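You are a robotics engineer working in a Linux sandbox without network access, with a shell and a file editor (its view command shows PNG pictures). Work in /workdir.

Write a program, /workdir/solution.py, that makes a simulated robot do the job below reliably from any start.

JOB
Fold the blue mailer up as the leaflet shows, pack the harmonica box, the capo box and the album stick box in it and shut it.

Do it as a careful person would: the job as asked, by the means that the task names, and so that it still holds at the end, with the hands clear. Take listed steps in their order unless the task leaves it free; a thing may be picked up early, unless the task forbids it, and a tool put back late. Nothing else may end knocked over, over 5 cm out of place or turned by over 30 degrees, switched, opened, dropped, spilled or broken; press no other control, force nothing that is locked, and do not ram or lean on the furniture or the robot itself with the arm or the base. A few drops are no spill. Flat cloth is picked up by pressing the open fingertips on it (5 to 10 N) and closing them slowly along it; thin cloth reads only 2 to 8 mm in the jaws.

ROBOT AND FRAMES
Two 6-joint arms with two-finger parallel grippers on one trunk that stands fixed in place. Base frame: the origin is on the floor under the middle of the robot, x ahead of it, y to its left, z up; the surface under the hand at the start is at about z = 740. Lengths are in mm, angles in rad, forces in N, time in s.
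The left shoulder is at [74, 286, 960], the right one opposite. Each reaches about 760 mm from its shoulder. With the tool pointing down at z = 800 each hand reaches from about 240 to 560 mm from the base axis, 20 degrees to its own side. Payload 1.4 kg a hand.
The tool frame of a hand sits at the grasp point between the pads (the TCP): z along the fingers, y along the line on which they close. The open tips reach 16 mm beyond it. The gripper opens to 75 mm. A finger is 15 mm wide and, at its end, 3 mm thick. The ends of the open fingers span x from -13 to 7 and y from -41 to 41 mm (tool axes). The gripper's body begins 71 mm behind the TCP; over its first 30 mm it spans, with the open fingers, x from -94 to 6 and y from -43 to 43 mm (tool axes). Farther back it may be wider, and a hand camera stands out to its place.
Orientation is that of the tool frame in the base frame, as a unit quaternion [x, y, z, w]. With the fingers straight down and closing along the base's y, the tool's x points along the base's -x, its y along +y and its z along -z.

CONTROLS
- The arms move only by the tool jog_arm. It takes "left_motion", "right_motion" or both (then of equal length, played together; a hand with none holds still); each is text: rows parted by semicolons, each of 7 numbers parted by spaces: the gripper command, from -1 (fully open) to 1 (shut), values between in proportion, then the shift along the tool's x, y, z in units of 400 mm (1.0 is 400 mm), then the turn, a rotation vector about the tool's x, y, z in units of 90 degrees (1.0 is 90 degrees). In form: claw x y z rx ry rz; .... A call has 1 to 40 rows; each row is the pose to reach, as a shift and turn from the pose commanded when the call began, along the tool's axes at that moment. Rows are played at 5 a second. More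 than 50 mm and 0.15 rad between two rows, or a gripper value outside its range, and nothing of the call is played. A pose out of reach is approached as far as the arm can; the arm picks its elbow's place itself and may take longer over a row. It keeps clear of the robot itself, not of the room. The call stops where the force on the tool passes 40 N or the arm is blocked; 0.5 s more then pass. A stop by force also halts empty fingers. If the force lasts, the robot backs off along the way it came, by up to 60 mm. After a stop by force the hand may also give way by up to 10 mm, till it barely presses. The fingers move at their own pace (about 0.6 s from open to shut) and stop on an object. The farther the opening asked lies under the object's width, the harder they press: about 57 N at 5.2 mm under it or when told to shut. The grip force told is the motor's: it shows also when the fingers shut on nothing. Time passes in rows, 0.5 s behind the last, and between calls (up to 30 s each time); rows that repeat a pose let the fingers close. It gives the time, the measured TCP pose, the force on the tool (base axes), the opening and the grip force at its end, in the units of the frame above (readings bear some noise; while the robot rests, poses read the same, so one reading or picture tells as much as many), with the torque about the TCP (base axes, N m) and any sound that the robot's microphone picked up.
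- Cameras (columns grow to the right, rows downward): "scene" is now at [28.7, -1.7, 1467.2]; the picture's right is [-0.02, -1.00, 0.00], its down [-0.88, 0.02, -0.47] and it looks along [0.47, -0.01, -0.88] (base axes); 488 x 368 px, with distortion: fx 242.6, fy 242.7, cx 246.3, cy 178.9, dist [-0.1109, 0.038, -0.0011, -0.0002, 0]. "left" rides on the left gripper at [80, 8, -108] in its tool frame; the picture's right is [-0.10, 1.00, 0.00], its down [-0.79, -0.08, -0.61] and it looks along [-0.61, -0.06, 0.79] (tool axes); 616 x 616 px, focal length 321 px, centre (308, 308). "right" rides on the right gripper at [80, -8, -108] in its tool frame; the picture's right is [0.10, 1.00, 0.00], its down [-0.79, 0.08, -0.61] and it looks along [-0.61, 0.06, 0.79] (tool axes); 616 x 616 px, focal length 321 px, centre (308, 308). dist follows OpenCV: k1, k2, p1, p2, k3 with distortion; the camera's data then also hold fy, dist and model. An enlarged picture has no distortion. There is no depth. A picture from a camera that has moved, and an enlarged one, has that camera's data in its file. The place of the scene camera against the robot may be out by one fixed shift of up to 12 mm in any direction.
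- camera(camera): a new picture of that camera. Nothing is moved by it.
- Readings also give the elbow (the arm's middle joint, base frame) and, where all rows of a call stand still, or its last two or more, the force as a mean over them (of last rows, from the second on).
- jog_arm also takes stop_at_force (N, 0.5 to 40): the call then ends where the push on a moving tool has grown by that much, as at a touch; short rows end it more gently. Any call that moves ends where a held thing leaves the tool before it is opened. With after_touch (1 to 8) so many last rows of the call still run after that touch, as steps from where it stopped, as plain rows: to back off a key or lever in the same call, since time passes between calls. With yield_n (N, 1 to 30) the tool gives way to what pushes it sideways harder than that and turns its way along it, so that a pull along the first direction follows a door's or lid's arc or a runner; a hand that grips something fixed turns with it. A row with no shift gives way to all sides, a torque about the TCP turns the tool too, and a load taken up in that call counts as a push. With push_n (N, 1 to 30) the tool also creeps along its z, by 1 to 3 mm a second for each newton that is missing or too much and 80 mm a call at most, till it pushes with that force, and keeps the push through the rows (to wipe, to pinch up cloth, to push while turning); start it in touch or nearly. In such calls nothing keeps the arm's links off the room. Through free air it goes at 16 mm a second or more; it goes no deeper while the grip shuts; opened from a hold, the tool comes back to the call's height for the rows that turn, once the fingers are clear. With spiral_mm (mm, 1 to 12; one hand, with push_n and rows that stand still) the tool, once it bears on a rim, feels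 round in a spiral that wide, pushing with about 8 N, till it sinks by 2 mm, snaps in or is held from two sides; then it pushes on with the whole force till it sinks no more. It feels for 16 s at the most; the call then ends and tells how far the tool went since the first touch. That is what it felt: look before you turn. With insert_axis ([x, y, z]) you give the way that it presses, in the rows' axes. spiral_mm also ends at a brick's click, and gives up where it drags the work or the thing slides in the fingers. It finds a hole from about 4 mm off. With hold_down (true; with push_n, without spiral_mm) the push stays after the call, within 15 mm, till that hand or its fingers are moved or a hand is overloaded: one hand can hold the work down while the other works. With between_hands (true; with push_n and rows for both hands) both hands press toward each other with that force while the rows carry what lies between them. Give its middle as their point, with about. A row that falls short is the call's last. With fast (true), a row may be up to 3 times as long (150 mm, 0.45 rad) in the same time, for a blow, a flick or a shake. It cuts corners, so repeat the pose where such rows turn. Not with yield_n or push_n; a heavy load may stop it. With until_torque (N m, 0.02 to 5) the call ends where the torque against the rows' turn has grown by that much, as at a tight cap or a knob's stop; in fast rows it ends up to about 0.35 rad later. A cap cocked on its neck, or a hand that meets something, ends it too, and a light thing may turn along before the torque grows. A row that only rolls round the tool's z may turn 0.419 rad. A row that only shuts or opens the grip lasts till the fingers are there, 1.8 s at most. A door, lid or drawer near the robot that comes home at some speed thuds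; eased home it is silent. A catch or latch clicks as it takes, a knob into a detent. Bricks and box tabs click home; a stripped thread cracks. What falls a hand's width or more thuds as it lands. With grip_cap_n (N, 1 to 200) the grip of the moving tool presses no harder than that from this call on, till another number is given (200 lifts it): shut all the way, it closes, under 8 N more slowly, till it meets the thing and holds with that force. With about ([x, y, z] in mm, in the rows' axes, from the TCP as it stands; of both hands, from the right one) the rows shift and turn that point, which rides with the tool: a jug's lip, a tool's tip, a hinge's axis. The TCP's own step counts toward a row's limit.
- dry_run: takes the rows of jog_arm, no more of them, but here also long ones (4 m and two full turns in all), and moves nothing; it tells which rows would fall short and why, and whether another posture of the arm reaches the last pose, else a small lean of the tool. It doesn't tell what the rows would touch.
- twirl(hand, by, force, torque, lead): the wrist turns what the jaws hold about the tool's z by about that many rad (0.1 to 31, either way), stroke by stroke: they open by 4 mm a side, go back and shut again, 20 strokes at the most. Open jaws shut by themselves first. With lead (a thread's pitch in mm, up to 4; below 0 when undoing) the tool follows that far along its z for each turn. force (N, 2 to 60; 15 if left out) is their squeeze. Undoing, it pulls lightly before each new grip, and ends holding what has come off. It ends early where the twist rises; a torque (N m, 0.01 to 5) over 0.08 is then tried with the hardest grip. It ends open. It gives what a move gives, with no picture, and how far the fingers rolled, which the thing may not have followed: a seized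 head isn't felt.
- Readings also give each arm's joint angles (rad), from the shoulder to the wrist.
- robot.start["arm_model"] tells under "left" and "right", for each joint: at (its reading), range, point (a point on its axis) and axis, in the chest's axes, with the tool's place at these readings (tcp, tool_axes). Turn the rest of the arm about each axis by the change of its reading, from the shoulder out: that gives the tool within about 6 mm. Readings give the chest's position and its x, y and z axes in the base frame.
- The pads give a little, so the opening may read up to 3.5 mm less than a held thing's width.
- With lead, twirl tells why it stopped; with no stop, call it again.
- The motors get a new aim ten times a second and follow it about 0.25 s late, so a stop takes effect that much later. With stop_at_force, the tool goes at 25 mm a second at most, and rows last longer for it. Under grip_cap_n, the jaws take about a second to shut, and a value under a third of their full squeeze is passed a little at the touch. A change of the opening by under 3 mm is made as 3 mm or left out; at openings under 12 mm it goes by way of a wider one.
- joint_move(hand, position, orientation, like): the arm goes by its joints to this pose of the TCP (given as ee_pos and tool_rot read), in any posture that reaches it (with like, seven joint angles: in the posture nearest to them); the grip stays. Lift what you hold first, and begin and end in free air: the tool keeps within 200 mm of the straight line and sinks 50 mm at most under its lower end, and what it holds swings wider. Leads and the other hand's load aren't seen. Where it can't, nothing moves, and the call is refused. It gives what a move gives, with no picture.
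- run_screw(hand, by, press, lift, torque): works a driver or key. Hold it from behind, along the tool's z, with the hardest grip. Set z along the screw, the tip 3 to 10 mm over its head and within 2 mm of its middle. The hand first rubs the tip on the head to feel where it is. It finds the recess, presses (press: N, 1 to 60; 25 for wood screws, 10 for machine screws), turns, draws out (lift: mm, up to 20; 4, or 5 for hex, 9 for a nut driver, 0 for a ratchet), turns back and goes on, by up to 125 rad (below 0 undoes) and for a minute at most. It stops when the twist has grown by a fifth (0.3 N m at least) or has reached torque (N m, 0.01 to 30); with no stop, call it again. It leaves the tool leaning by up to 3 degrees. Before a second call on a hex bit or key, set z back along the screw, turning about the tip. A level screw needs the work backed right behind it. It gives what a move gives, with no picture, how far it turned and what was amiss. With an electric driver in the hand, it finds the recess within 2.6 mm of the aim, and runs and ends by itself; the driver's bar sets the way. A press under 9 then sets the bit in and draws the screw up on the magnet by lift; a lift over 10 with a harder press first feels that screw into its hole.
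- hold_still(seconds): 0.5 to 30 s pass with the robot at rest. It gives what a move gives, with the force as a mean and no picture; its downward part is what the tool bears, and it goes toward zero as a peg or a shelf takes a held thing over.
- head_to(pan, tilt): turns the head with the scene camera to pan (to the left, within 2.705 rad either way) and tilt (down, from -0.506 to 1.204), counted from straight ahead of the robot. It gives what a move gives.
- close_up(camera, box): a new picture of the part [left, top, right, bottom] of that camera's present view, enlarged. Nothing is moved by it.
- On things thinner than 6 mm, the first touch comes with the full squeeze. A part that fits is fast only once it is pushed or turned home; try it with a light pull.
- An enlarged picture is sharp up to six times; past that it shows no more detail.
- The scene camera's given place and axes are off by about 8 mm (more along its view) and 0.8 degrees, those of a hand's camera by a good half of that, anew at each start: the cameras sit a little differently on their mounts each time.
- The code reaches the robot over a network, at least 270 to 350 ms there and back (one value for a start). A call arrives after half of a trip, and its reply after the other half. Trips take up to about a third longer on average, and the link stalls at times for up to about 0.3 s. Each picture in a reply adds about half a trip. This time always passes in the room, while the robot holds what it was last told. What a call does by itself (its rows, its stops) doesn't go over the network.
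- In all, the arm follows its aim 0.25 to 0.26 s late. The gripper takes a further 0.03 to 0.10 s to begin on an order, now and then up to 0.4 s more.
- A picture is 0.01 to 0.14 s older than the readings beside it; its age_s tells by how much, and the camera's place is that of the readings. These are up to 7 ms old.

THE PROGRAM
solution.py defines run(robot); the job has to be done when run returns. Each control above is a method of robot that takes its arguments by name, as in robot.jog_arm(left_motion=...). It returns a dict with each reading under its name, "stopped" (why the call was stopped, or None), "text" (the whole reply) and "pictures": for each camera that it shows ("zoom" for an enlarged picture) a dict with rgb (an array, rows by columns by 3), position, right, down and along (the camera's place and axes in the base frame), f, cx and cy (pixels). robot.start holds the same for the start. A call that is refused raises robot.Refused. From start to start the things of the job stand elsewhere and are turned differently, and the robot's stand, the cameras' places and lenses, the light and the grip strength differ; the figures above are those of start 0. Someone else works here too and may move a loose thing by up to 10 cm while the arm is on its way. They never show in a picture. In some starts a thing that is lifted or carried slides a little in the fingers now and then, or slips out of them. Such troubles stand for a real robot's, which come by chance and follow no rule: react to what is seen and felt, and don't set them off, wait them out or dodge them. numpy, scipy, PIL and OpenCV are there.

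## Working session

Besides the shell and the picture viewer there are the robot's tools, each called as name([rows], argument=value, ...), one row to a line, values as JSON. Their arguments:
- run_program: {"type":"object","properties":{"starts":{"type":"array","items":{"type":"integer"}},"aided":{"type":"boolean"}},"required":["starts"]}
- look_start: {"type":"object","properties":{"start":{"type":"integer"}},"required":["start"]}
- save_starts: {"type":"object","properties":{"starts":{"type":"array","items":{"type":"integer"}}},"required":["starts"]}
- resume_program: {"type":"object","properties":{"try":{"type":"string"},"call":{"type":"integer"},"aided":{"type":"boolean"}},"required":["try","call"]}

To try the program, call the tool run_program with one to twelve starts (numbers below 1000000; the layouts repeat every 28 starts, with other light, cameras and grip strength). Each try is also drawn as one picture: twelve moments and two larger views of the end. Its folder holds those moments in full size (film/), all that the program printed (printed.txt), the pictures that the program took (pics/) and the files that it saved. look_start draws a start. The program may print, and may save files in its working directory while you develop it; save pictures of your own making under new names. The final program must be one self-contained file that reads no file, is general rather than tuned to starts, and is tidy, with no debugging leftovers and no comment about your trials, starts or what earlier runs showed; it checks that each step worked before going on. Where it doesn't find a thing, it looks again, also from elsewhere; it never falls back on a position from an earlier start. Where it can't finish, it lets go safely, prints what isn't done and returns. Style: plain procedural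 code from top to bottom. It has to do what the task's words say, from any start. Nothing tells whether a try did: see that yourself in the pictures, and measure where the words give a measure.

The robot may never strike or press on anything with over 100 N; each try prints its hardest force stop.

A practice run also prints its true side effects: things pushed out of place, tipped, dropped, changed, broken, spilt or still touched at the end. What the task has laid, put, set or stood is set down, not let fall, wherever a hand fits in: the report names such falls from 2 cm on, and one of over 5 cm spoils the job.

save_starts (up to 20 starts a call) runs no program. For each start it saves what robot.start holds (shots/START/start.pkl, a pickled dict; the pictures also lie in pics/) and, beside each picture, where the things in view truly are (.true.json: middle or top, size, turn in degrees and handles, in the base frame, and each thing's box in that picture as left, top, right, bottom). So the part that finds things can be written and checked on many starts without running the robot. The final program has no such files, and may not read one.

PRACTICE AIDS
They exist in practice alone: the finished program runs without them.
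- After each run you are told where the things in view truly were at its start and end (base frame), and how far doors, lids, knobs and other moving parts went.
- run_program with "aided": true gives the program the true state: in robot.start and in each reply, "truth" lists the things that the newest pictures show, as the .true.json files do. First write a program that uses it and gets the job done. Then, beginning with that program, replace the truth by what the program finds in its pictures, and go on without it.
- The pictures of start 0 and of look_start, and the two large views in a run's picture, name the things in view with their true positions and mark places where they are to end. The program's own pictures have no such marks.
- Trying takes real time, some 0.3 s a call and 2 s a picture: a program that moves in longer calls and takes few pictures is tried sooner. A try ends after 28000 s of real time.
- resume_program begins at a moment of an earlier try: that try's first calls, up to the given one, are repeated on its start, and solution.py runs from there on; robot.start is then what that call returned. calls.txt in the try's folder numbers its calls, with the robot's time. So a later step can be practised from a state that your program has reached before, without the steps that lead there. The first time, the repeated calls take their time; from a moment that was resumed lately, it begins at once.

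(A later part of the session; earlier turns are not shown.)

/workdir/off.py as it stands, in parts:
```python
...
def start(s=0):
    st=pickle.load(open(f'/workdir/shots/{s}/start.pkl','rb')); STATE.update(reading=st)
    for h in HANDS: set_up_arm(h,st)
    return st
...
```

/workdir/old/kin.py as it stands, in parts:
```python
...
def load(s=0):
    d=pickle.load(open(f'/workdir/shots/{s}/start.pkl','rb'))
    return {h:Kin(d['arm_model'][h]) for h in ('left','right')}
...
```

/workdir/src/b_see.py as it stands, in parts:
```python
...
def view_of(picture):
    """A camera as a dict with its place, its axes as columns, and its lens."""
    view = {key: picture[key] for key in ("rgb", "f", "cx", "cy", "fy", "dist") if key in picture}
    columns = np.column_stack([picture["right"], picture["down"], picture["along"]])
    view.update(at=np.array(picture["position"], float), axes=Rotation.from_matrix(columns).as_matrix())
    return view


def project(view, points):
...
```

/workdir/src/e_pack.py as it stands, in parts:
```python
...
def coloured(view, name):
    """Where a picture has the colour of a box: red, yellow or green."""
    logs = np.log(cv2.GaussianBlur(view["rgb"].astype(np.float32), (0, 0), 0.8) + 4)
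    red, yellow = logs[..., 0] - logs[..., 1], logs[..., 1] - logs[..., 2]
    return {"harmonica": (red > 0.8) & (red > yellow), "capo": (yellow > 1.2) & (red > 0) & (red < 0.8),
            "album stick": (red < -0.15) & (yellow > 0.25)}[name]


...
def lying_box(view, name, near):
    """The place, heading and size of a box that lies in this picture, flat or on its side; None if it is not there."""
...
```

```bash
cd /workdir && cat dbg.py e.py e1.py build.py; cat tmp/bx.py; cat mock.py
```

```text
# ======== practice only
import pickle, base64, zlib, traceback, time
np.set_printoptions(precision=1, suppress=True, linewidth=220)
DBG = {'n': 0, 'out': [], 'truth': {}, 'log': [], 'views': []}
_call = call
def say(*a):
    DBG['out'].append(f"[{DBG['n']}] " + ' '.join(('%.1f' % x if isinstance(x, (float, np.floating)) else str(x)) for x in a))
def call(name, **kw):
    r = _call(name, **kw); DBG['n'] += 1
    if r.get('truth'): DBG['truth'] = {t['name']: t for t in r['truth']}
    for l in r['text'].split('\n'):
        if not l.startswith(('left_', 'right_', 'chest', 'head', 'clock', 'taken', 'left joints', 'right joints','stops so far')) and name not in ('close_up', 'camera'): say('  >>', l[:200])
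    if r.get('stopped'): say('  >> STOP', r['stopped'])
    DBG['log'].append((DBG['n'], name, {h: (joints(h), STATE[h]['sent'], STATE[h]['goal'], opening(h)) for h in HANDS if h in STATE}, r.get('truth'), np.array(STATE.get('mailer',0)), {h: np.array(STATE['reading'].get(h+'_mean force',STATE['reading'][h+'_ft_force'])) for h in HANDS}))
    return r
_scene_view, _hand_view = scene_view, hand_view
def keep(v):
    ok, b = cv2.imencode('.png', v['rgb'])
    DBG['views'].append(dict({k: x for k, x in v.items() if k != 'rgb'}, png=b, n=DBG['n'], truth=dict(DBG['truth']), mailer=np.array(STATE.get('mailer', 0)), folds=dict(STATE.get('folds', {})), arms={h: (true_chain(h, joints(h)), opening(h)) for h in HANDS}))
    return v
def scene_view(points=None): return keep(_scene_view(points))
def hand_view(hand): return keep(_hand_view(hand))
def local(p):
    x, y, yaw = STATE['mailer']; return (np.asarray(p, float) - [x, y, TABLE]) @ turn(UP, yaw)
def true_mailer():
    T = DBG['truth']
    if 'blue mailer' not in T: return None
    b = T['blue mailer']; m = np.array([b['centre'][0], b['centre'][1], b['yaw']])
    if 'true0' not in STATE: STATE['true0'] = (m, np.array(STATE['mailer']))
    t0, m0 = STATE['true0']
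    d = turn(UP, m0[2] - t0[2])[:2, :2] @ (m[:2] - t0[:2])
    return np.r_[m0[:2] + d, m0[2] + m[2] - t0[2]]
def ang(only=None):
    T = DBG['truth']; s = ' '.join(f"{k}={t['now']:.0f}" for k, t in sorted((''.join(w[0] for w in n[12:].split()), t) for n, t in T.items() if 'now' in t) if abs(t['now']) > 0.5 and (only is None or k in only))
    m = true_mailer()
    if m is not None:
        b = T['blue mailer']; d = np.r_[local([m[0], m[1], 0])[:2], m[2] - STATE['mailer'][2]]
        if np.abs(d).max() > 1.4 or b['tilt']: s += f" | off {d.round().astype(int)} tilt {b['tilt']} z{b['centre'][2]:.0f}"
    return s
def tip(h):
    p, R = pose(h); return local(p + R @ TIP)
def rp(h, *tag):
    p, R = pose(h); pa, Ra = aim(h); r = STATE['reading']
    F = np.array(r.get(h + '_mean force', r[h + '_ft_force'])) @ turn(UP, STATE['mailer'][2])
    m = STATE.pop('miss', 0)
    say(*tag, h[0], 'tip', tip(h), 'err', local(p + R @ TIP) - local(pa + Ra @ TIP), 'F', F.round().astype(int), f"op {opening(h):.0f}", ('MISS %.0f' % m) if m > 1 else '', '|', ang())
def mark(name):
    st = {k: v for k, v in STATE.items() if k not in ('robot', 'reading')}
    st['scene'] = {k: v for k, v in st['scene'].items() if k != 'rgb'}
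    pickle.dump((DBG['n'], st), open(f'mark_{name}.pkl', 'wb')); say('MARK', name)
def snap(u=0, v=0, z=30, r=130):
    return scene_view(place([[u + a * r, v + b * r * .7, z] for a in (-1, 1) for b in (-1, 1)]))
def run(robot):
    try:
        if RESUME:
            DBG['n'], st = pickle.loads(zlib.decompress(base64.b64decode(RESUME)))
            STATE.clear(); STATE.update(st); STATE.update(robot=robot, reading=robot.start)
            for h in HANDS: STATE[h].setdefault('usual',np.array([STATE[h]['play'],STATE[h]['bias']])); STATE[h].setdefault('presses with',TIP)
            call('hold_still', seconds=0.5)
        else:
            begin(robot)
        experiment()
    except BaseException:
        say(traceback.format_exc()); print(traceback.format_exc()[-600:])
    finally:
        open('out.txt', 'w').write('\n'.join(DBG['out']) + '\n')
        pickle.dump((DBG['log'], DBG['views']), open('log.pkl', 'wb'))
def ftip(h,f):
    p,R=pose(h); return local(p+R@(TIP+[0,f*(opening(h)/2+1),0]))
def upd():
    m=true_mailer()
    if m is not None: STATE['mailer']=m
def now(n): return DBG['truth'].get('blue mailer '+n,{}).get('now',-99)
_rise=rise
def rise(*hands,**k):
    if STATE.get('verbose'):
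        for h in hands: rp(h,'before rise')
    _rise(*hands,**k)

_lack=lack
def lack(h):
    l=_lack(h)
    if STATE.get('verbose'):
        say('   ',h[0],'tip',tip(h).round().astype(int),'lack',(l@turn(UP,STATE['mailer'][2])).round().astype(int),'ff',STATE[h]['force']@turn(UP,STATE['mailer'][2]),'op %.0f'%opening(h),ang(STATE['verbose']) if h==STATE.get('vh',h) else '')
    return l
FN={'front wall':'front','back wall':'back','lid':'lid','tuck flap':'flap'}
for _s in ('left','right'):
    FN.update({f'{_s} front ear':f'{_s} front ear',f'{_s} back ear':f'{_s} back ear',f'{_s} outer wall':f'{_s} outer',f'{_s} wall top':f'{_s} top',f'{_s} inner wall':f'{_s} inner',f'{_s} lid wing':f'{_s} wing'})
_call2=call
def call(name,**kw):
    r=_call2(name,**kw)
    for t in r.get('truth') or []:
        if 'now' in t and t['name'][12:] in FN: STATE.setdefault('seen',{})[FN[t['name'][12:]]]=t['now']
    return r
def upd():
    m=true_mailer()
    if m is not None: STATE['mailer']=m
    STATE['folds']=dict(STATE.get('seen',{}))
def need(ok,what):
    if not ok: raise Trouble(what)
def ang(only=None):
    T = DBG['truth']; s = ' '.join(f"{k}={t['now']:.0f}" for k, t in sorted((''.join(w[0] for w in n[12:].split()), t) for n, t in T.items() if 'now' in t) if (abs(t['now']) > 2.5 if only is None else k in only))
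    m = true_mailer()
    if m is not None:
        b = T['blue mailer']; d = np.r_[local([m[0], m[1], 0])[:2], m[2] - STATE['mailer'][2]]
        if np.abs(d).max() > 1.9 or b['tilt']: s += f" | off {d.round().astype(int)} tilt {b['tilt']}"
    return s

_look,_fit=look,fit_mailer
def short(n): return ''.join(w[0] for w in n.split()) if ' ' in n else n
def fit_mailer(view,ranges,slack):
    q=_fit(view,ranges,slack); m=true_mailer(); seen=STATE.get('seen',{})
    DBG['views'][-1].update(ranges=ranges,fit=(np.array(STATE['mailer']),dict(STATE['folds']),q),seen=dict(seen),true=m,joints2={h:joints(h) for h in HANDS})
    M=STATE['mailer']
    say('look q=%.1f (%.0f,%.0f,%.0f)'%(q,M[0],M[1],M[2]+90),'err',(M-m) if m is not None else '?',' '.join('%s=%.0f%+.0f'%(short(k),seen.get(k,0),fold(k)-seen.get(k,0)) for k in ranges))
    return q
def traced(name,marks=False):
    f=globals()[name]
    def g(*a,**k):
        if marks: mark(f"{name}_{DBG['n']}")
        say('==',name,*[x for x in a if not callable(x) and np.size(x)<4],'t=%.0f'%STATE['reading']['clock'])
        r=f(*a,**k); m=STATE.pop('miss',0)
        say('  end',name,r if r is not None else '','MISS %.0f'%m if m>2 else '',ang()); return r
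    globals()[name]=g
for _n in ('slide_flat','loosen','lift_back_wall','raise_back_wall','carry_by_side','raise_front_wall','take_hold','fold_ear','right_back_wall','raise_side','roll_side','carry','fold_wing','fold_flap','shut_lid','pick_box','place_box'):
    if _n in globals(): traced(_n)
STEPS=[('cal',lambda:(survey(),true_mailer())),('bent',give_first_bends),('walls',fold_walls),('lears',lambda:fold_ears('left')),('rears',lambda:fold_ears('right')),('rside',lambda:lock_side('right')),('lside',lambda:lock_side('left'))]
def experiment():
    for k,(name,f) in enumerate(STEPS):
        if k<STATE.get('stage',0): continue
        f(); STATE['stage']=k+1; mark(name)
    let_hold_go(); look()
def experiment():
    STATE['folds'].update({'right inner':17,'left back ear':82})
    lock_side('right'); STATE['stage']=6; mark('rside')
    lock_side('left'); STATE['stage']=7; mark('lside')
    let_hold_go(); look(); mark('box')
import sys,glob,pickle,zlib,base64
src=''.join(open(f).read() for f in sorted(glob.glob('/workdir/src/*.py')))
if len(sys.argv)>1 and sys.argv[1]!='final':
    res='None'
    if len(sys.argv)>2:
        d=sorted(glob.glob(f'/workdir/runs/{sys.argv[2]}*'),key=len)[0]
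        b=open(f'{d}/mark_{sys.argv[3]}.pkl','rb').read()
        res=repr(base64.b64encode(zlib.compress(b)).decode()); print('try',d.split('/')[-1],'call',pickle.loads(b)[0])
    src+=open('/workdir/dbg.py').read()+f'RESUME={res}\n'+open(sys.argv[1]).read()
open('/workdir/solution.py','w').write(src)
compile(src,'solution.py','exec')
import sys; sys.path.insert(0,'/workdir'); sys.path.insert(0,'/workdir/tmp')
from top import *
import json,time
for s in (1,3,5,7,10,12,13,14,19,23,25,26):
    v,V=parked(s); z=V[-1]
    if 'hand' in z: continue
    z=dict(z,at=v['at'],axes=v['axes']); out=[]
    t0=time.time()
    for n in SIZES:
        t=z['truth'].get(n+' box'); b=lying_box(z,n,np.array([380,-270,740.]))
        out.append('none' if b is None else f"{b['middle']-t['centre']} {(b['heading']-t['yaw']+90)%180-90:.1f} {b['size'][1]}")
    print(s,*out,'%.1fs'%(time.time()-t0))
from chk import *
import chk, off, inspect
G=off.__dict__
REC=[]; OPT=dict(card=True,ignore=())
def _where():
    for f in inspect.stack(0)[2:]:
        if f.function not in ('move','travel','go_to','rise','park','play','bear_down','<dictcomp>','_where','send'): return f"{f.function}:{f.lineno}"
def _play(paths,rest=2,**o):
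    n=len(next(iter(paths.values()))); w=_where(); rec=dict(w=w,miss=STATE.pop('miss',0),jm=(9,0),card=(999,),plate=(999,),arm=(999,))
    for k in sorted(set(list(range(0,n,2))+[n-1])):
        for h,p in paths.items(): STATE[h].update(goal=p[k][0],sent=p[k][0],grip=p[k][1],force=p[k][2])
        if OPT.get('fast'):
            for h in paths: rec['jm']=min(rec['jm'],jmargin(h,STATE[h]['goal']))
            continue
        c={h:arm_cloud(h,STATE[h]['goal'],STATE[h]['grip']) for h in HANDS}
        for h in paths:
            rec['jm']=min(rec['jm'],jmargin(h,STATE[h]['goal'])); rec['plate']=min(rec['plate'],arm_plate(c[h]))
            if OPT['card']: rec['card']=min(rec['card'],arm_card(c[h],STATE['folds'],OPT['ignore']))
        rec['arm']=min(rec['arm'],arm_arm(c['left'],c['right']))
        if any(np.linalg.norm(STATE[h]['force'])>5 for h in HANDS):
            c={h:arm_cloud(h,STATE[h]['goal']+strain(h,STATE[h]['goal'],STATE[h]['force']),STATE[h]['grip']) for h in HANDS}
            d=arm_arm(c['left'],c['right']); rec['arm']=min(rec['arm'],(d[0],d[1]+'*',d[2]))
            for h in paths: d=arm_plate(c[h]); rec['plate']=min(rec['plate'],(d[0],d[1]+'*'))
    REC.append(rec); return True
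G['play']=_play; G['settle']=lambda *a,**k:None; G['joints']=lambda h:STATE[h]['goal']; G['opening']=lambda h:70
def reset(x,y,psi,folds={}):
    setm(x,y,psi); STATE['folds']=dict(folds); REC.clear(); STATE.pop('miss',0)
    for h in HANDS: STATE[h].update(goal=PARKED,sent=PARKED,grip=0.,force=np.zeros(3))
def total():
    o=dict(miss=max(r['miss'] for r in REC),**{k:min(r[k] for r in REC) for k in ('jm','card','plate','arm')}); return o
def show(all=False):
    for r in REC:
        if all or r['miss']>2 or r['card'][0]<3 or r['plate'][0]<20 or r['arm'][0]<20: print('  ',r['w'],fmt(r))
_j=off.joints
G['joints']=lambda h:np.array(STATE['reading'][h+'_joint angles'])[JOINTS]
start(0)
G['joints']=lambda h:STATE[h]['goal']
play=_play
def jump(h,w,**folds):
    STATE['folds'].update({k.replace('_',' '):v for k,v in folds.items()})
    q,m=solve(h,*w[:2],STATE[h]['goal']); STATE['miss']=m; _play({h:[(q,w[2],w[3])]})
def say(*a): pass
rp=snap=upd=mark=ftip=ang=lambda *a,**k:0
call=G['call']=lambda *a,**k:{}
now=lambda n:90
G['lack']=lambda h:np.zeros(3)
need=lambda *a:0
```

```bash
cd /workdir && cat chk.py off.py tmp/top.py tmp/mk.py
```

```text
# offline geometry checker
from off import *
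from scipy.spatial import cKDTree
def _poly_pts(poly,st):
    poly=np.array(poly,np.float32); lo,hi=poly.min(0),poly.max(0); out=[]
    for a,b in zip(poly,np.roll(poly,-1,0)):
        n=max(1,int(np.linalg.norm(b-a)/st)); out+=[a+(b-a)*i/n for i in range(n)]
    for x in np.arange(lo[0]+st/2,hi[0],st):
        for y in np.arange(lo[1]+st/2,hi[1],st):
            if cv2.pointPolygonTest(poly,(float(x),float(y)),True)>st/3: out.append((x,y))
    return np.array(out)
def _box(lo,hi,st=9):
    g=[np.linspace(a,b,max(2,int((b-a)/st)+2)) for a,b in zip(lo,hi)]
    P=np.array(np.meshgrid(*g)).reshape(3,-1).T
    return P[((P==lo)|(P==hi)).any(1)]
FP=_poly_pts([(7,16),(-5,16),(-50,-37),(-75,-52),(-75,-62),(7,-62)],5)
FT=np.interp(-FP[:,1],[-16,14,62],[2.2,8,26])
BODY=_box((-98,-50,-95),(7,50,-62))
CAM=np.vstack([_box((-20,-7,-135),(85,7,-122)),_box((74,-15,-142),(108,15,-108))])
def gripper(hand,g):
    f=[np.column_stack([FP[:,0],s*(g/2+t*FT),FP[:,1]]) for s in (1,-1) for t in (0,1)]
    cam=CAM+[0,8 if hand=='left' else -8,0]*(CAM[:,:1]>70)
    P=np.vstack(f+[BODY,cam]); n=len(FP)
    tag=np.array(['fing']*4*n+['body']*len(BODY)+['cam']*len(CAM),dtype='U6'); tag[:4*n][np.tile(FP[:,1]>-2,4)]='tip'
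    return P,tag
def arm_cloud(hand,q,g,true=True):
    p,R,J,A=(true_chain if true else chain)(hand,q)
    P,tag=gripper(hand,g); P=p+P@R.T; r=np.zeros(len(P))
    S=[]
    def cap(a,b,rad,name):
        for s in np.linspace(0,1,max(2,int(np.linalg.norm(b-a)/12))): S.append((*(a+(b-a)*s),rad,name))
    w=p+R@[-44.1,0,-166.3]
    cap(p+R@[-44.1,0,-110],w,31,'mot')
    o=-SIDE_OF[hand]*A[4]; cap(w,w+o*68,30,'j5')
    for a in range(0,360,45): S.append((*(w+o*90+22*turn(A[4],a)@A[3]),8,'j5'))
    cap(w,J[3],26,'j5')
    cap(J[3]-A[3]*14,J[3]+A[3]*14,33,'j4')
    # forearm: 245 along, 60 across
    e=J[3]-J[2]; a=np.arctan2(60,245); ax=spin(A[3]*a)@unit(e); ax2=spin(-A[3]*a)@unit(e)
    up=J[3]-245*(ax if ax[2]<ax2[2] else ax2)
    cap(up,J[3],30,'fore'); cap(J[2],up,45,'elb'); cap(J[1],J[2],33,'upper')
    P=np.vstack([P,[s[:3] for s in S]]); r=np.r_[r,[s[3] for s in S]]; tag=np.r_[tag,[s[4] for s in S]]
    return P,r,tag
def arm_arm(a,b):
    from scipy.spatial.distance import cdist
    d=cdist(a[0][::1],b[0][::1])-a[1][:,None]-b[1][None]; i,j=np.unravel_index(d.argmin(),d.shape)
    return d[i,j],a[2][i],b[2][j]
def arm_plate(a,x=165,z=866):
    d=np.hypot(np.maximum(a[0][:,0]-x,0),np.maximum(np.abs(a[0][:,2]-z+10)-10,0))-a[1]; d[a[2]=='upper']=999
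    return d.min(),a[2][d.argmin()]
def panel_dist(P,name,folds):
    o=folded(name,[[0,0,0],[1,0,0],[0,1,0],[0,0,1]],folds); L=(P-o[0])@(o[1:]-o[0]).T
    poly=np.array(PANELS[name][3],float); a,b=poly,np.roll(poly,-1,0); e=b-a
    w=L[:,None,:2]-a; t=np.clip((w*e).sum(2)/(e*e).sum(1),0,1); d=np.linalg.norm(w-t[...,None]*e,axis=2).min(1)
    ins=(e[:,0]*w[...,1]-e[:,1]*w[...,0]>=0).all(1)
    return np.hypot(np.where(ins,0,d),L[:,2])-1.4
def loc(p):
    x,y,yaw=STATE['mailer']; return (np.asarray(p,float)-[x,y,TABLE])@turn(UP,yaw)
def arm_card(c,folds,touch=()):
    P=loc(c[0]); best=(999,'','')
    for n in PANELS:
        d=panel_dist(P,n,folds)-c[1]
        flat=abs(folded(n,np.c_[np.array(PANELS[n][3]),np.zeros(len(PANELS[n][3]))],folds)[:,2]).max()<2
        if n in touch or flat: d[(c[2]=='tip')|(c[2]=='fing')]=999
        if d.min()<best[0]: best=(d.min(),str(c[2][d.argmin()]),n)
    d=P[:,2]-c[1]; d[c[2]=='tip']=999; d[(c[2]=='fing')]+=3
    if d.min()<best[0]: best=(d.min(),str(c[2][d.argmin()]),'table')
    return best
def setm(x,y,psi): STATE['mailer']=np.array([x,y,psi-90.])
def T(u,v,z,zd,yd,g=0,f=0,F=(0,0,0)):
    R=axes(heading(zd),heading(yd)); return (place([u,v,z])-R@(TIP+[0,f*(g/2+1),0]),R,g,heading(F))
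def jmargin(h,q):
    r=STATE[h]['range']; m=np.minimum(q-r[:,0],r[:,1]-q); m[2]=min(m[2],q[2]-0.25); return m.min(),int(m.argmin())+1
def check(h,way,other=None,q=None):
    # way: list of (waypoint, folds, touch)
    out=dict(miss=0,jm=(9,0),card=(999,),plate=(999,),arm=(999,))
    for k,(w,folds,touch) in enumerate(way):
        q,m=solve(h,w[0],w[1],q); c=arm_cloud(h,q,w[2])
        out['miss']=max(out['miss'],m); out['jm']=min(out['jm'],jmargin(h,q)+(k,))
        out['card']=min(out['card'],arm_card(c,folds,touch)+(k,)); out['plate']=min(out['plate'],arm_plate(c)+(k,))
        if other is not None: out['arm']=min(out['arm'],arm_arm(c,other)+(k,))
    return out
def fmt(o):
    f=lambda t:' '.join('%.2g'%x if isinstance(x,float) and abs(x)<3 else '%.0f'%x if isinstance(x,float) else str(x) for x in t)
    return f"miss {o['miss']:.0f} | jm {f(o['jm'])} | card {f(o['card'])} | plate {f(o['plate'])}"+(f" | arm {f(o['arm'])}" if o['arm'][0]<999 else '')
def tool(az,tilt,roll):
    z=np.array([cos(az)*sin(tilt),sin(az)*sin(tilt),-cos(tilt)]); y=np.array([-sin(az),cos(az),0])
    return z,turn(z,roll)@y
def W(p,o,g=0,f=0): return T(*p,*tool(*o),g,f)
def score(o): return min(o['card'][0],o['plate'][0]-10,o['arm'][0]-10,o['jm'][0]*150-o['miss']*3)
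def cloud(h,w): return arm_cloud(h,solve(h,w[0],w[1])[0],w[2])
NAMES={'front wall':'front','back wall':'back','lid':'lid','tuck flap':'flap','lid flap':'flap'}
for _s in ('left','right'):
    NAMES.update({f'{_s} front ear':f'{_s} front ear',f'{_s} back ear':f'{_s} back ear',f'{_s} outer wall':f'{_s} outer',f'{_s} wall top':f'{_s} top',f'{_s} inner wall':f'{_s} inner',f'{_s} lid wing':f'{_s} wing'})
def replay(run,mark_run,mark,calls,hands=HANDS,near=6,folds={}):
    L,V=loadrun(run); loadmark(mark_run,mark); t0,m0=STATE["true0"]; folds=dict(folds)
    for n,name,a,tr,m,*_ in L:
        T={t['name']:t for t in tr or []}
        for k,t in T.items():
            if 'now' in t and k[12:] in NAMES: folds[NAMES[k[12:]]]=t['now']
        if 'blue mailer' in T:
            b=T['blue mailer']; mm=np.array([*b['centre'][:2],b['yaw']]); d=turn(UP,m0[2]-t0[2])[:2,:2]@(mm[:2]-t0[:2]); STATE['mailer']=np.r_[m0[:2]+d,m0[2]+mm[2]-t0[2]]
        if n in calls:
            print(n,{k:v for k,v in folds.items() if abs(v)>2})
            C={h:arm_cloud(h,a[h][0],a[h][3]) for h in HANDS}
            for h in hands:
                c=C[h]; P=loc(c[0]); p,R=true_chain(h,a[h][0])[:2]
                print('  ',h,'tips',[loc(p+R@(TIP+[0,f*(a[h][3]/2+1),0])) for f in (1,-1)],'z',(R[:,2]@turn(UP,STATE['mailer'][2])).round(2)*100,'lag',((a[h][1]-a[h][0])*1000).round())
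                for nme in PANELS:
                    d=panel_dist(P,nme,folds)-c[1]
                    if d.min()<near: i=d.argmin(); print('      ',nme,'%.1f'%d[i],c[2][i],P[i],'tool',(c[0][i]-p)@R)
            print('   arms',arm_arm(C['left'],C['right']))
# offline helpers
import pickle,glob,sys,numpy as np,cv2
exec(''.join(open(f).read() for f in sorted(glob.glob('/workdir/src/*.py'))))
np.set_printoptions(precision=1,suppress=True,linewidth=220)
def start(s=0):
    st=pickle.load(open(f'/workdir/shots/{s}/start.pkl','rb')); STATE.update(reading=st)
    for h in HANDS: set_up_arm(h,st)
    return st
def rundir(r): return sorted(glob.glob('/workdir/runs/*'))[-1] if r=='last' else sorted(glob.glob(f'/workdir/runs/{r}*'),key=len)[0]
def loadrun(r):
    L,V=pickle.load(open(rundir(r)+'/log.pkl','rb'))
    for v in V: v['rgb']=cv2.imdecode(v['png'],1)
    return L,V
def loadmark(r,m):
    n,st=pickle.load(open(f'{rundir(r)}/mark_{m}.pkl','rb')); STATE.update(st); return n
import sys; sys.path.insert(0,'/workdir')
from off import *
import off
ims=[]
def parked(s):
    start(s); L,V=loadrun(f'052_start{s}'); v=V[0]; z=V[1]
    STATE['scene']=v; STATE['scene_size']=np.array([488,368.]); STATE['folds']={}
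    find_blank(v); w=camera_on_blank(dict(z,at=v['at'],axes=v['axes']),(14,8,4,3,3))
    twist=np.degrees(spin_of(v['axes']@w['axes'].T)[2]); mid=place([0,0,0])
    v.update(at=mid+turn(UP,twist)@(w['at']-mid),axes=turn(UP,twist)@w['axes']); STATE['mailer'][2]+=twist
    map_table(v); return v,V
ST=(1,3,5,7,10,12,13,14,19,23,25,26)
if __name__=='__main__':
  for s in ST:
    v,V=parked(s); print(s,STATE['mailer'],STATE['edge'])
    im=(255*(from_above(v,v['rgb'],TABLE)/255.)**0.7).astype('uint8')
    im[int((STATE['edge']+100)/4)]=(0,255,0)
    for k,c in (('low',(255,0,255)),('tall',(255,255,0))): im[(STATE[k]>0)&(STATE[k]<6)]=c
    ims.append(im[40:270,40:400][::-1,::-1])
  cv2.imwrite('/workdir/tmp/m.png',np.vstack([np.hstack(ims[i:i+4]) for i in range(0,12,4)])[...,::-1])
import sys,time; sys.path.insert(0,'/workdir'); sys.path.insert(0,'/workdir/tmp')
from mock import *
import mock
from top import parked
G['look']=lambda *a,**k:None; G['pinch']=lambda *a:True; G['motors']=G['joints']
OPT['card']=False
def wrap(n):
    f=G[n]
    def g(*a):
        k=len(REC); M=STATE['mailer'].copy()
        if n=='roll_side': f(*a); r=True
        else: r=f(*a)
        if n=='slide_flat': STATE['mailer']=a[0].copy()
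        R=REC[k:]; o=dict(miss=max(r['miss'] for r in R),**{k:min(r[k] for r in R) for k in ('plate','arm')})
        if o['miss']>3 or o['plate'][0]<18 or o['arm'][0]<18:
            w=lambda key,best:best(R,key=lambda r:r[key])['w']
            OUT.append(f"   {n} {a[0] if a and isinstance(a[0],str) else ''} ({M[0]:.0f},{M[1]:.0f},{M[2]+90:.0f}) "+(f"miss {o['miss']:.0f}@{w('miss',max)} " if o['miss']>3 else '')+(f"plate {o['plate'][0]:.0f} {o['plate'][1]}@{w('plate',min)} " if o['plate'][0]<18 else '')+(f"arm {o['arm'][0]:.0f} {o['arm'][1]}-{o['arm'][2]}@{w('arm',min)}" if o['arm'][0]<18 else ''))
        return r
    G[n]=g
OUT=[]
for n in ('slide_flat','loosen','lift_back_wall','raise_back_wall','carry_by_side','raise_front_wall','take_hold','let_hold_go2','fold_ear','right_back_wall','raise_side','roll_side','carry'):
    if n in G: wrap(n)
def job(s):
    j=G['joints']; G['joints']=G['motors']=lambda h:np.array(STATE['reading'][h+'_joint angles'])[JOINTS]
    parked(s); G['joints']=G['motors']=j; m=STATE['mailer']; reset(m[0],m[1],m[2]+90); STATE.pop('holder',None); OUT.clear()
    try:
        G['give_first_bends'](); G['fold_walls']()
        for h in HANDS: G['fold_ears'](h)
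        for h in HANDS[::-1]: G['lock_side'](h)
    except Trouble as e: OUT.append('   TROUBLE '+str(e)+' '+str(REC[-1]['w']))
    return '\n'.join([f'start {s}']+OUT)
from multiprocessing import Pool
with Pool(2) as p:
    for r in p.imap(job,eval(sys.argv[1])): print(r,flush=True)
```

```bash
cd /workdir && cat > tmp/bx2.py <<'E'
import sys; sys.path.insert(0,'/workdir'); sys.path.insert(0,'/workdir/tmp')
from off import *
import json
ims=[]
for s in range(28):
    st=pickle.load(open(f'/workdir/shots/{s}/start.pkl','rb'))
    v=view_of(st['pictures']['right'])
    f=glob.glob(f'/workdir/shots/{s}/**/*right*.true.json',recursive=True)[0]
    T=json.load(open(f)); T=T if isinstance(T,list) else T.get('things',T)
    for t in T:
        if t['name'].endswith('box') and t['name'][:-4] in SIZES:
            n=t['name'][:-4]; c=np.array(t['centre']); px=project(v,c)[0]
            if 70<px[0]<546 and 70<px[1]<400:
                x,y=px.astype(int); im=v['rgb'][y-70:y+70,x-70:x+70].copy()
                m=coloured(v,n)[y-70:y+70,x-70:x+70]
                b=lying_box(v,n,c)
                print(s,n,None if b is None else (b['middle']-c,round((b['heading']-t['yaw']+90)%180-90,1),b['size'][1]))
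                ims.append(np.vstack([im,im*m[...,None]]))
ims=ims[:30]
while len(ims)%10: ims.append(ims[0]*0)
cv2.imwrite('tmp/m.png',np.vstack([np.hstack(ims[i:i+10]) for i in range(0,len(ims),10)])[...,::-1])
E
python3 tmp/bx2.py | cut -c1-90
```

```text
0 harmonica (array([ -4.6, -12.4,   3. ]), np.float64(3.7), 34)
0 capo (array([ -0.2, -14.4, -12.4]), np.float64(1.4), 45)
0 album stick (array([-8.4, -7.1, -2.5]), np.float64(2.2), 40)
1 harmonica (array([ 26.5,  18.8, -19.3]), np.float64(-2.9), 34)
1 capo None
1 album stick (array([ 8.1, 14.6, -1.5]), np.float64(0.3), 40)
2 harmonica (array([-23.1, -13. ,  -1.1]), np.float64(-1.1), 34)
2 capo (array([-16.1, -15.2, -18.9]), np.float64(-1.1), 45)
2 album stick (array([-23.5, -16.1,  -6.5]), np.float64(-0.3), 40)
3 harmonica (array([ -5. , -15.7,  -6.6]), np.float64(1.1), 34)
3 capo (array([ -2.7, -19.5,  -5. ]), np.float64(1.1), 45)
3 album stick (array([ -3.4, -21.1,   4.6]), np.float64(2.8), 40)
4 harmonica (array([-15.6,  -2.4,  -1.5]), np.float64(1.5), 34)
4 capo (array([-12. ,  -1.1, -13.5]), np.float64(2.5), 45)
4 album stick (array([-14.5,  -0.2,  -2.9]), np.float64(0.5), 40)
5 capo None
5 album stick (array([15.8, -6.8, -2.2]), np.float64(-2.3), 40)
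6 harmonica (array([-9.6,  3.1, -6.6]), np.float64(-0.7), 34)
6 capo (array([ -5.3,   2.5, -15.8]), np.float64(-0.5), 45)
6 album stick (array([-5.9,  4.1, -2.4]), np.float64(-0.8), 40)
7 harmonica None
7 capo (array([10.9,  4.1, -9. ]), np.float64(-0.6), 45)
7 album stick (array([ 7. ,  6.5, -1.6]), np.float64(-0.0), 40)
8 harmonica (array([-14.5,  -8.2,  -0.9]), np.float64(-3.3), 34)
8 capo (array([ -9.4, -12.7, -15. ]), np.float64(-3.7), 45)
8 album stick (array([-11.7, -12.9,  -7.6]), np.float64(-2.3), 40)
9 harmonica (array([14.4, 17.4, -0.7]), np.float64(-0.0), 34)
9 capo (array([17. , 16.5, -3.6]), np.float64(-0.8), 45)
9 album stick None
10 harmonica (array([10.2,  9.8, -0.9]), np.float64(0.1), 34)
10 capo (array([ 8. ,  7.4, -2.7]), np.float64(-0.4), 45)
10 album stick (array([6.3, 7.7, 5.9]), np.float64(0.5), 40)
11 harmonica (array([ 4.3,  2.8, -2.6]), np.float64(0.3), 34)
11 capo (array([ 12.5,  -0.5, -17.6]), np.float64(2.2), 45)
11 album stick (array([ 5.4,  0.2, -2. ]), np.float64(2.5), 40)
12 capo None
12 album stick (array([2.7, 8.3, 4.6]), np.float64(-3.0), 40)
13 harmonica (array([-6. ,  0.7, -2.3]), np.float64(-2.0), 34)
13 capo (array([ -1.9,  -1.4, -14.8]), np.float64(-1.2), 45)
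13 album stick (array([-7.9,  2. ,  0.8]), np.float64(-1.6), 40)
14 harmonica (array([13.8, 13. ,  1.2]), np.float64(1.3), 34)
14 capo (array([16.6, 13.4, -5. ]), np.float64(0.7), 45)
15 capo (array([-2.8,  0.6, -2.4]), np.float64(3.2), 45)
15 album stick (array([-3.5,  6.8, -1.4]), np.float64(3.5), 40)
16 harmonica (array([10.3, 12. , -1.6]), np.float64(4.0), 34)
16 capo (array([ 6. ,  7.7, -5.7]), np.float64(4.1), 45)
16 album stick (array([-1.1,  6.7, -1.8]), np.float64(4.3), 40)
17 harmonica (array([ 0.4, -1.3, -2.1]), np.float64(-1.7), 34)
17 capo (array([  4.1,  -2. , -12.1]), np.float64(-2.4), 45)
17 album stick (array([ 3.6, -2.4, -3.1]), np.float64(-1.6), 40)
18 harmonica (array([ 8.3,  5.1, -1.5]), np.float64(-0.2), 34)
18 capo (array([11.9,  6. , -3.4]), np.float64(0.6), 45)
18 album stick (array([15.9,  9. , -1.3]), np.float64(0.6), 40)
19 harmonica (array([ 3.1,  8.8, -6.3]), np.float64(3.2), 34)
19 capo (array([  5.3,   4.4, -17.2]), np.float64(2.5), 45)
19 album stick (array([-0.4,  6.8, -5.6]), np.float64(2.5), 40)
20 harmonica (array([ 9.9,  7.1, -3.1]), np.float64(3.5), 34)
20 capo (array([15.2,  3.4, -9. ]), np.float64(3.1), 45)
20 album stick (array([16. ,  3.1, -2.3]), np.float64(3.4), 40)
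21 harmonica (array([-3.3,  4.7,  1. ]), np.float64(0.7), 34)
21 capo (array([  1. ,   5.4, -10.3]), np.float64(0.3), 45)
21 album stick (array([-0.7,  6.5, -2.1]), np.float64(-1.0), 40)
22 harmonica (array([-14. ,  19.6,  -1.3]), np.float64(2.5), 34)
22 capo (array([-13.4,  15.7,  -3.8]), np.float64(3.4), 45)
22 album stick (array([-15.9,  11.1,   2.6]), np.float64(3.2), 40)
23 harmonica (array([ -1.4, -15.1,   2.3]), np.float64(-0.9), 34)
23 capo (array([  4.8, -18.1, -10. ]), np.float64(-0.5), 45)
23 album stick (array([  3.2, -15.3,  -1.6]), np.float64(-1.4), 40)
24 harmonica (array([ 2.9, 11.6, -2.5]), np.float64(-2.0), 34)
24 capo (array([  7.1,  10.4, -13.2]), np.float64(-0.3), 45)
25 harmonica (array([31.4, 41.6, -6.2]), np.float64(-1.3), 34)
25 capo (array([32. , 40. , -1.9]), np.float64(-2.8), 45)
25 album stick (array([30.6, 36.9,  5.8]), np.float64(-6.6), 40)
26 capo (array([ 14.5,  16.4, -36.6]), np.float64(0.9), 45)
26 album stick (array([  4.7,   0.1, -18.9]), np.float64(-2.4), 40)
27 harmonica (array([ 4.1, -2.2,  8. ]), np.float64(-1.6), 34)
27 capo (array([ 7.9, -5.3, -2.4]), np.float64(-0.4), 45)
27 album stick (array([ 4.1, -6.6,  4.6]), np.float64(-2.9), 40)
```

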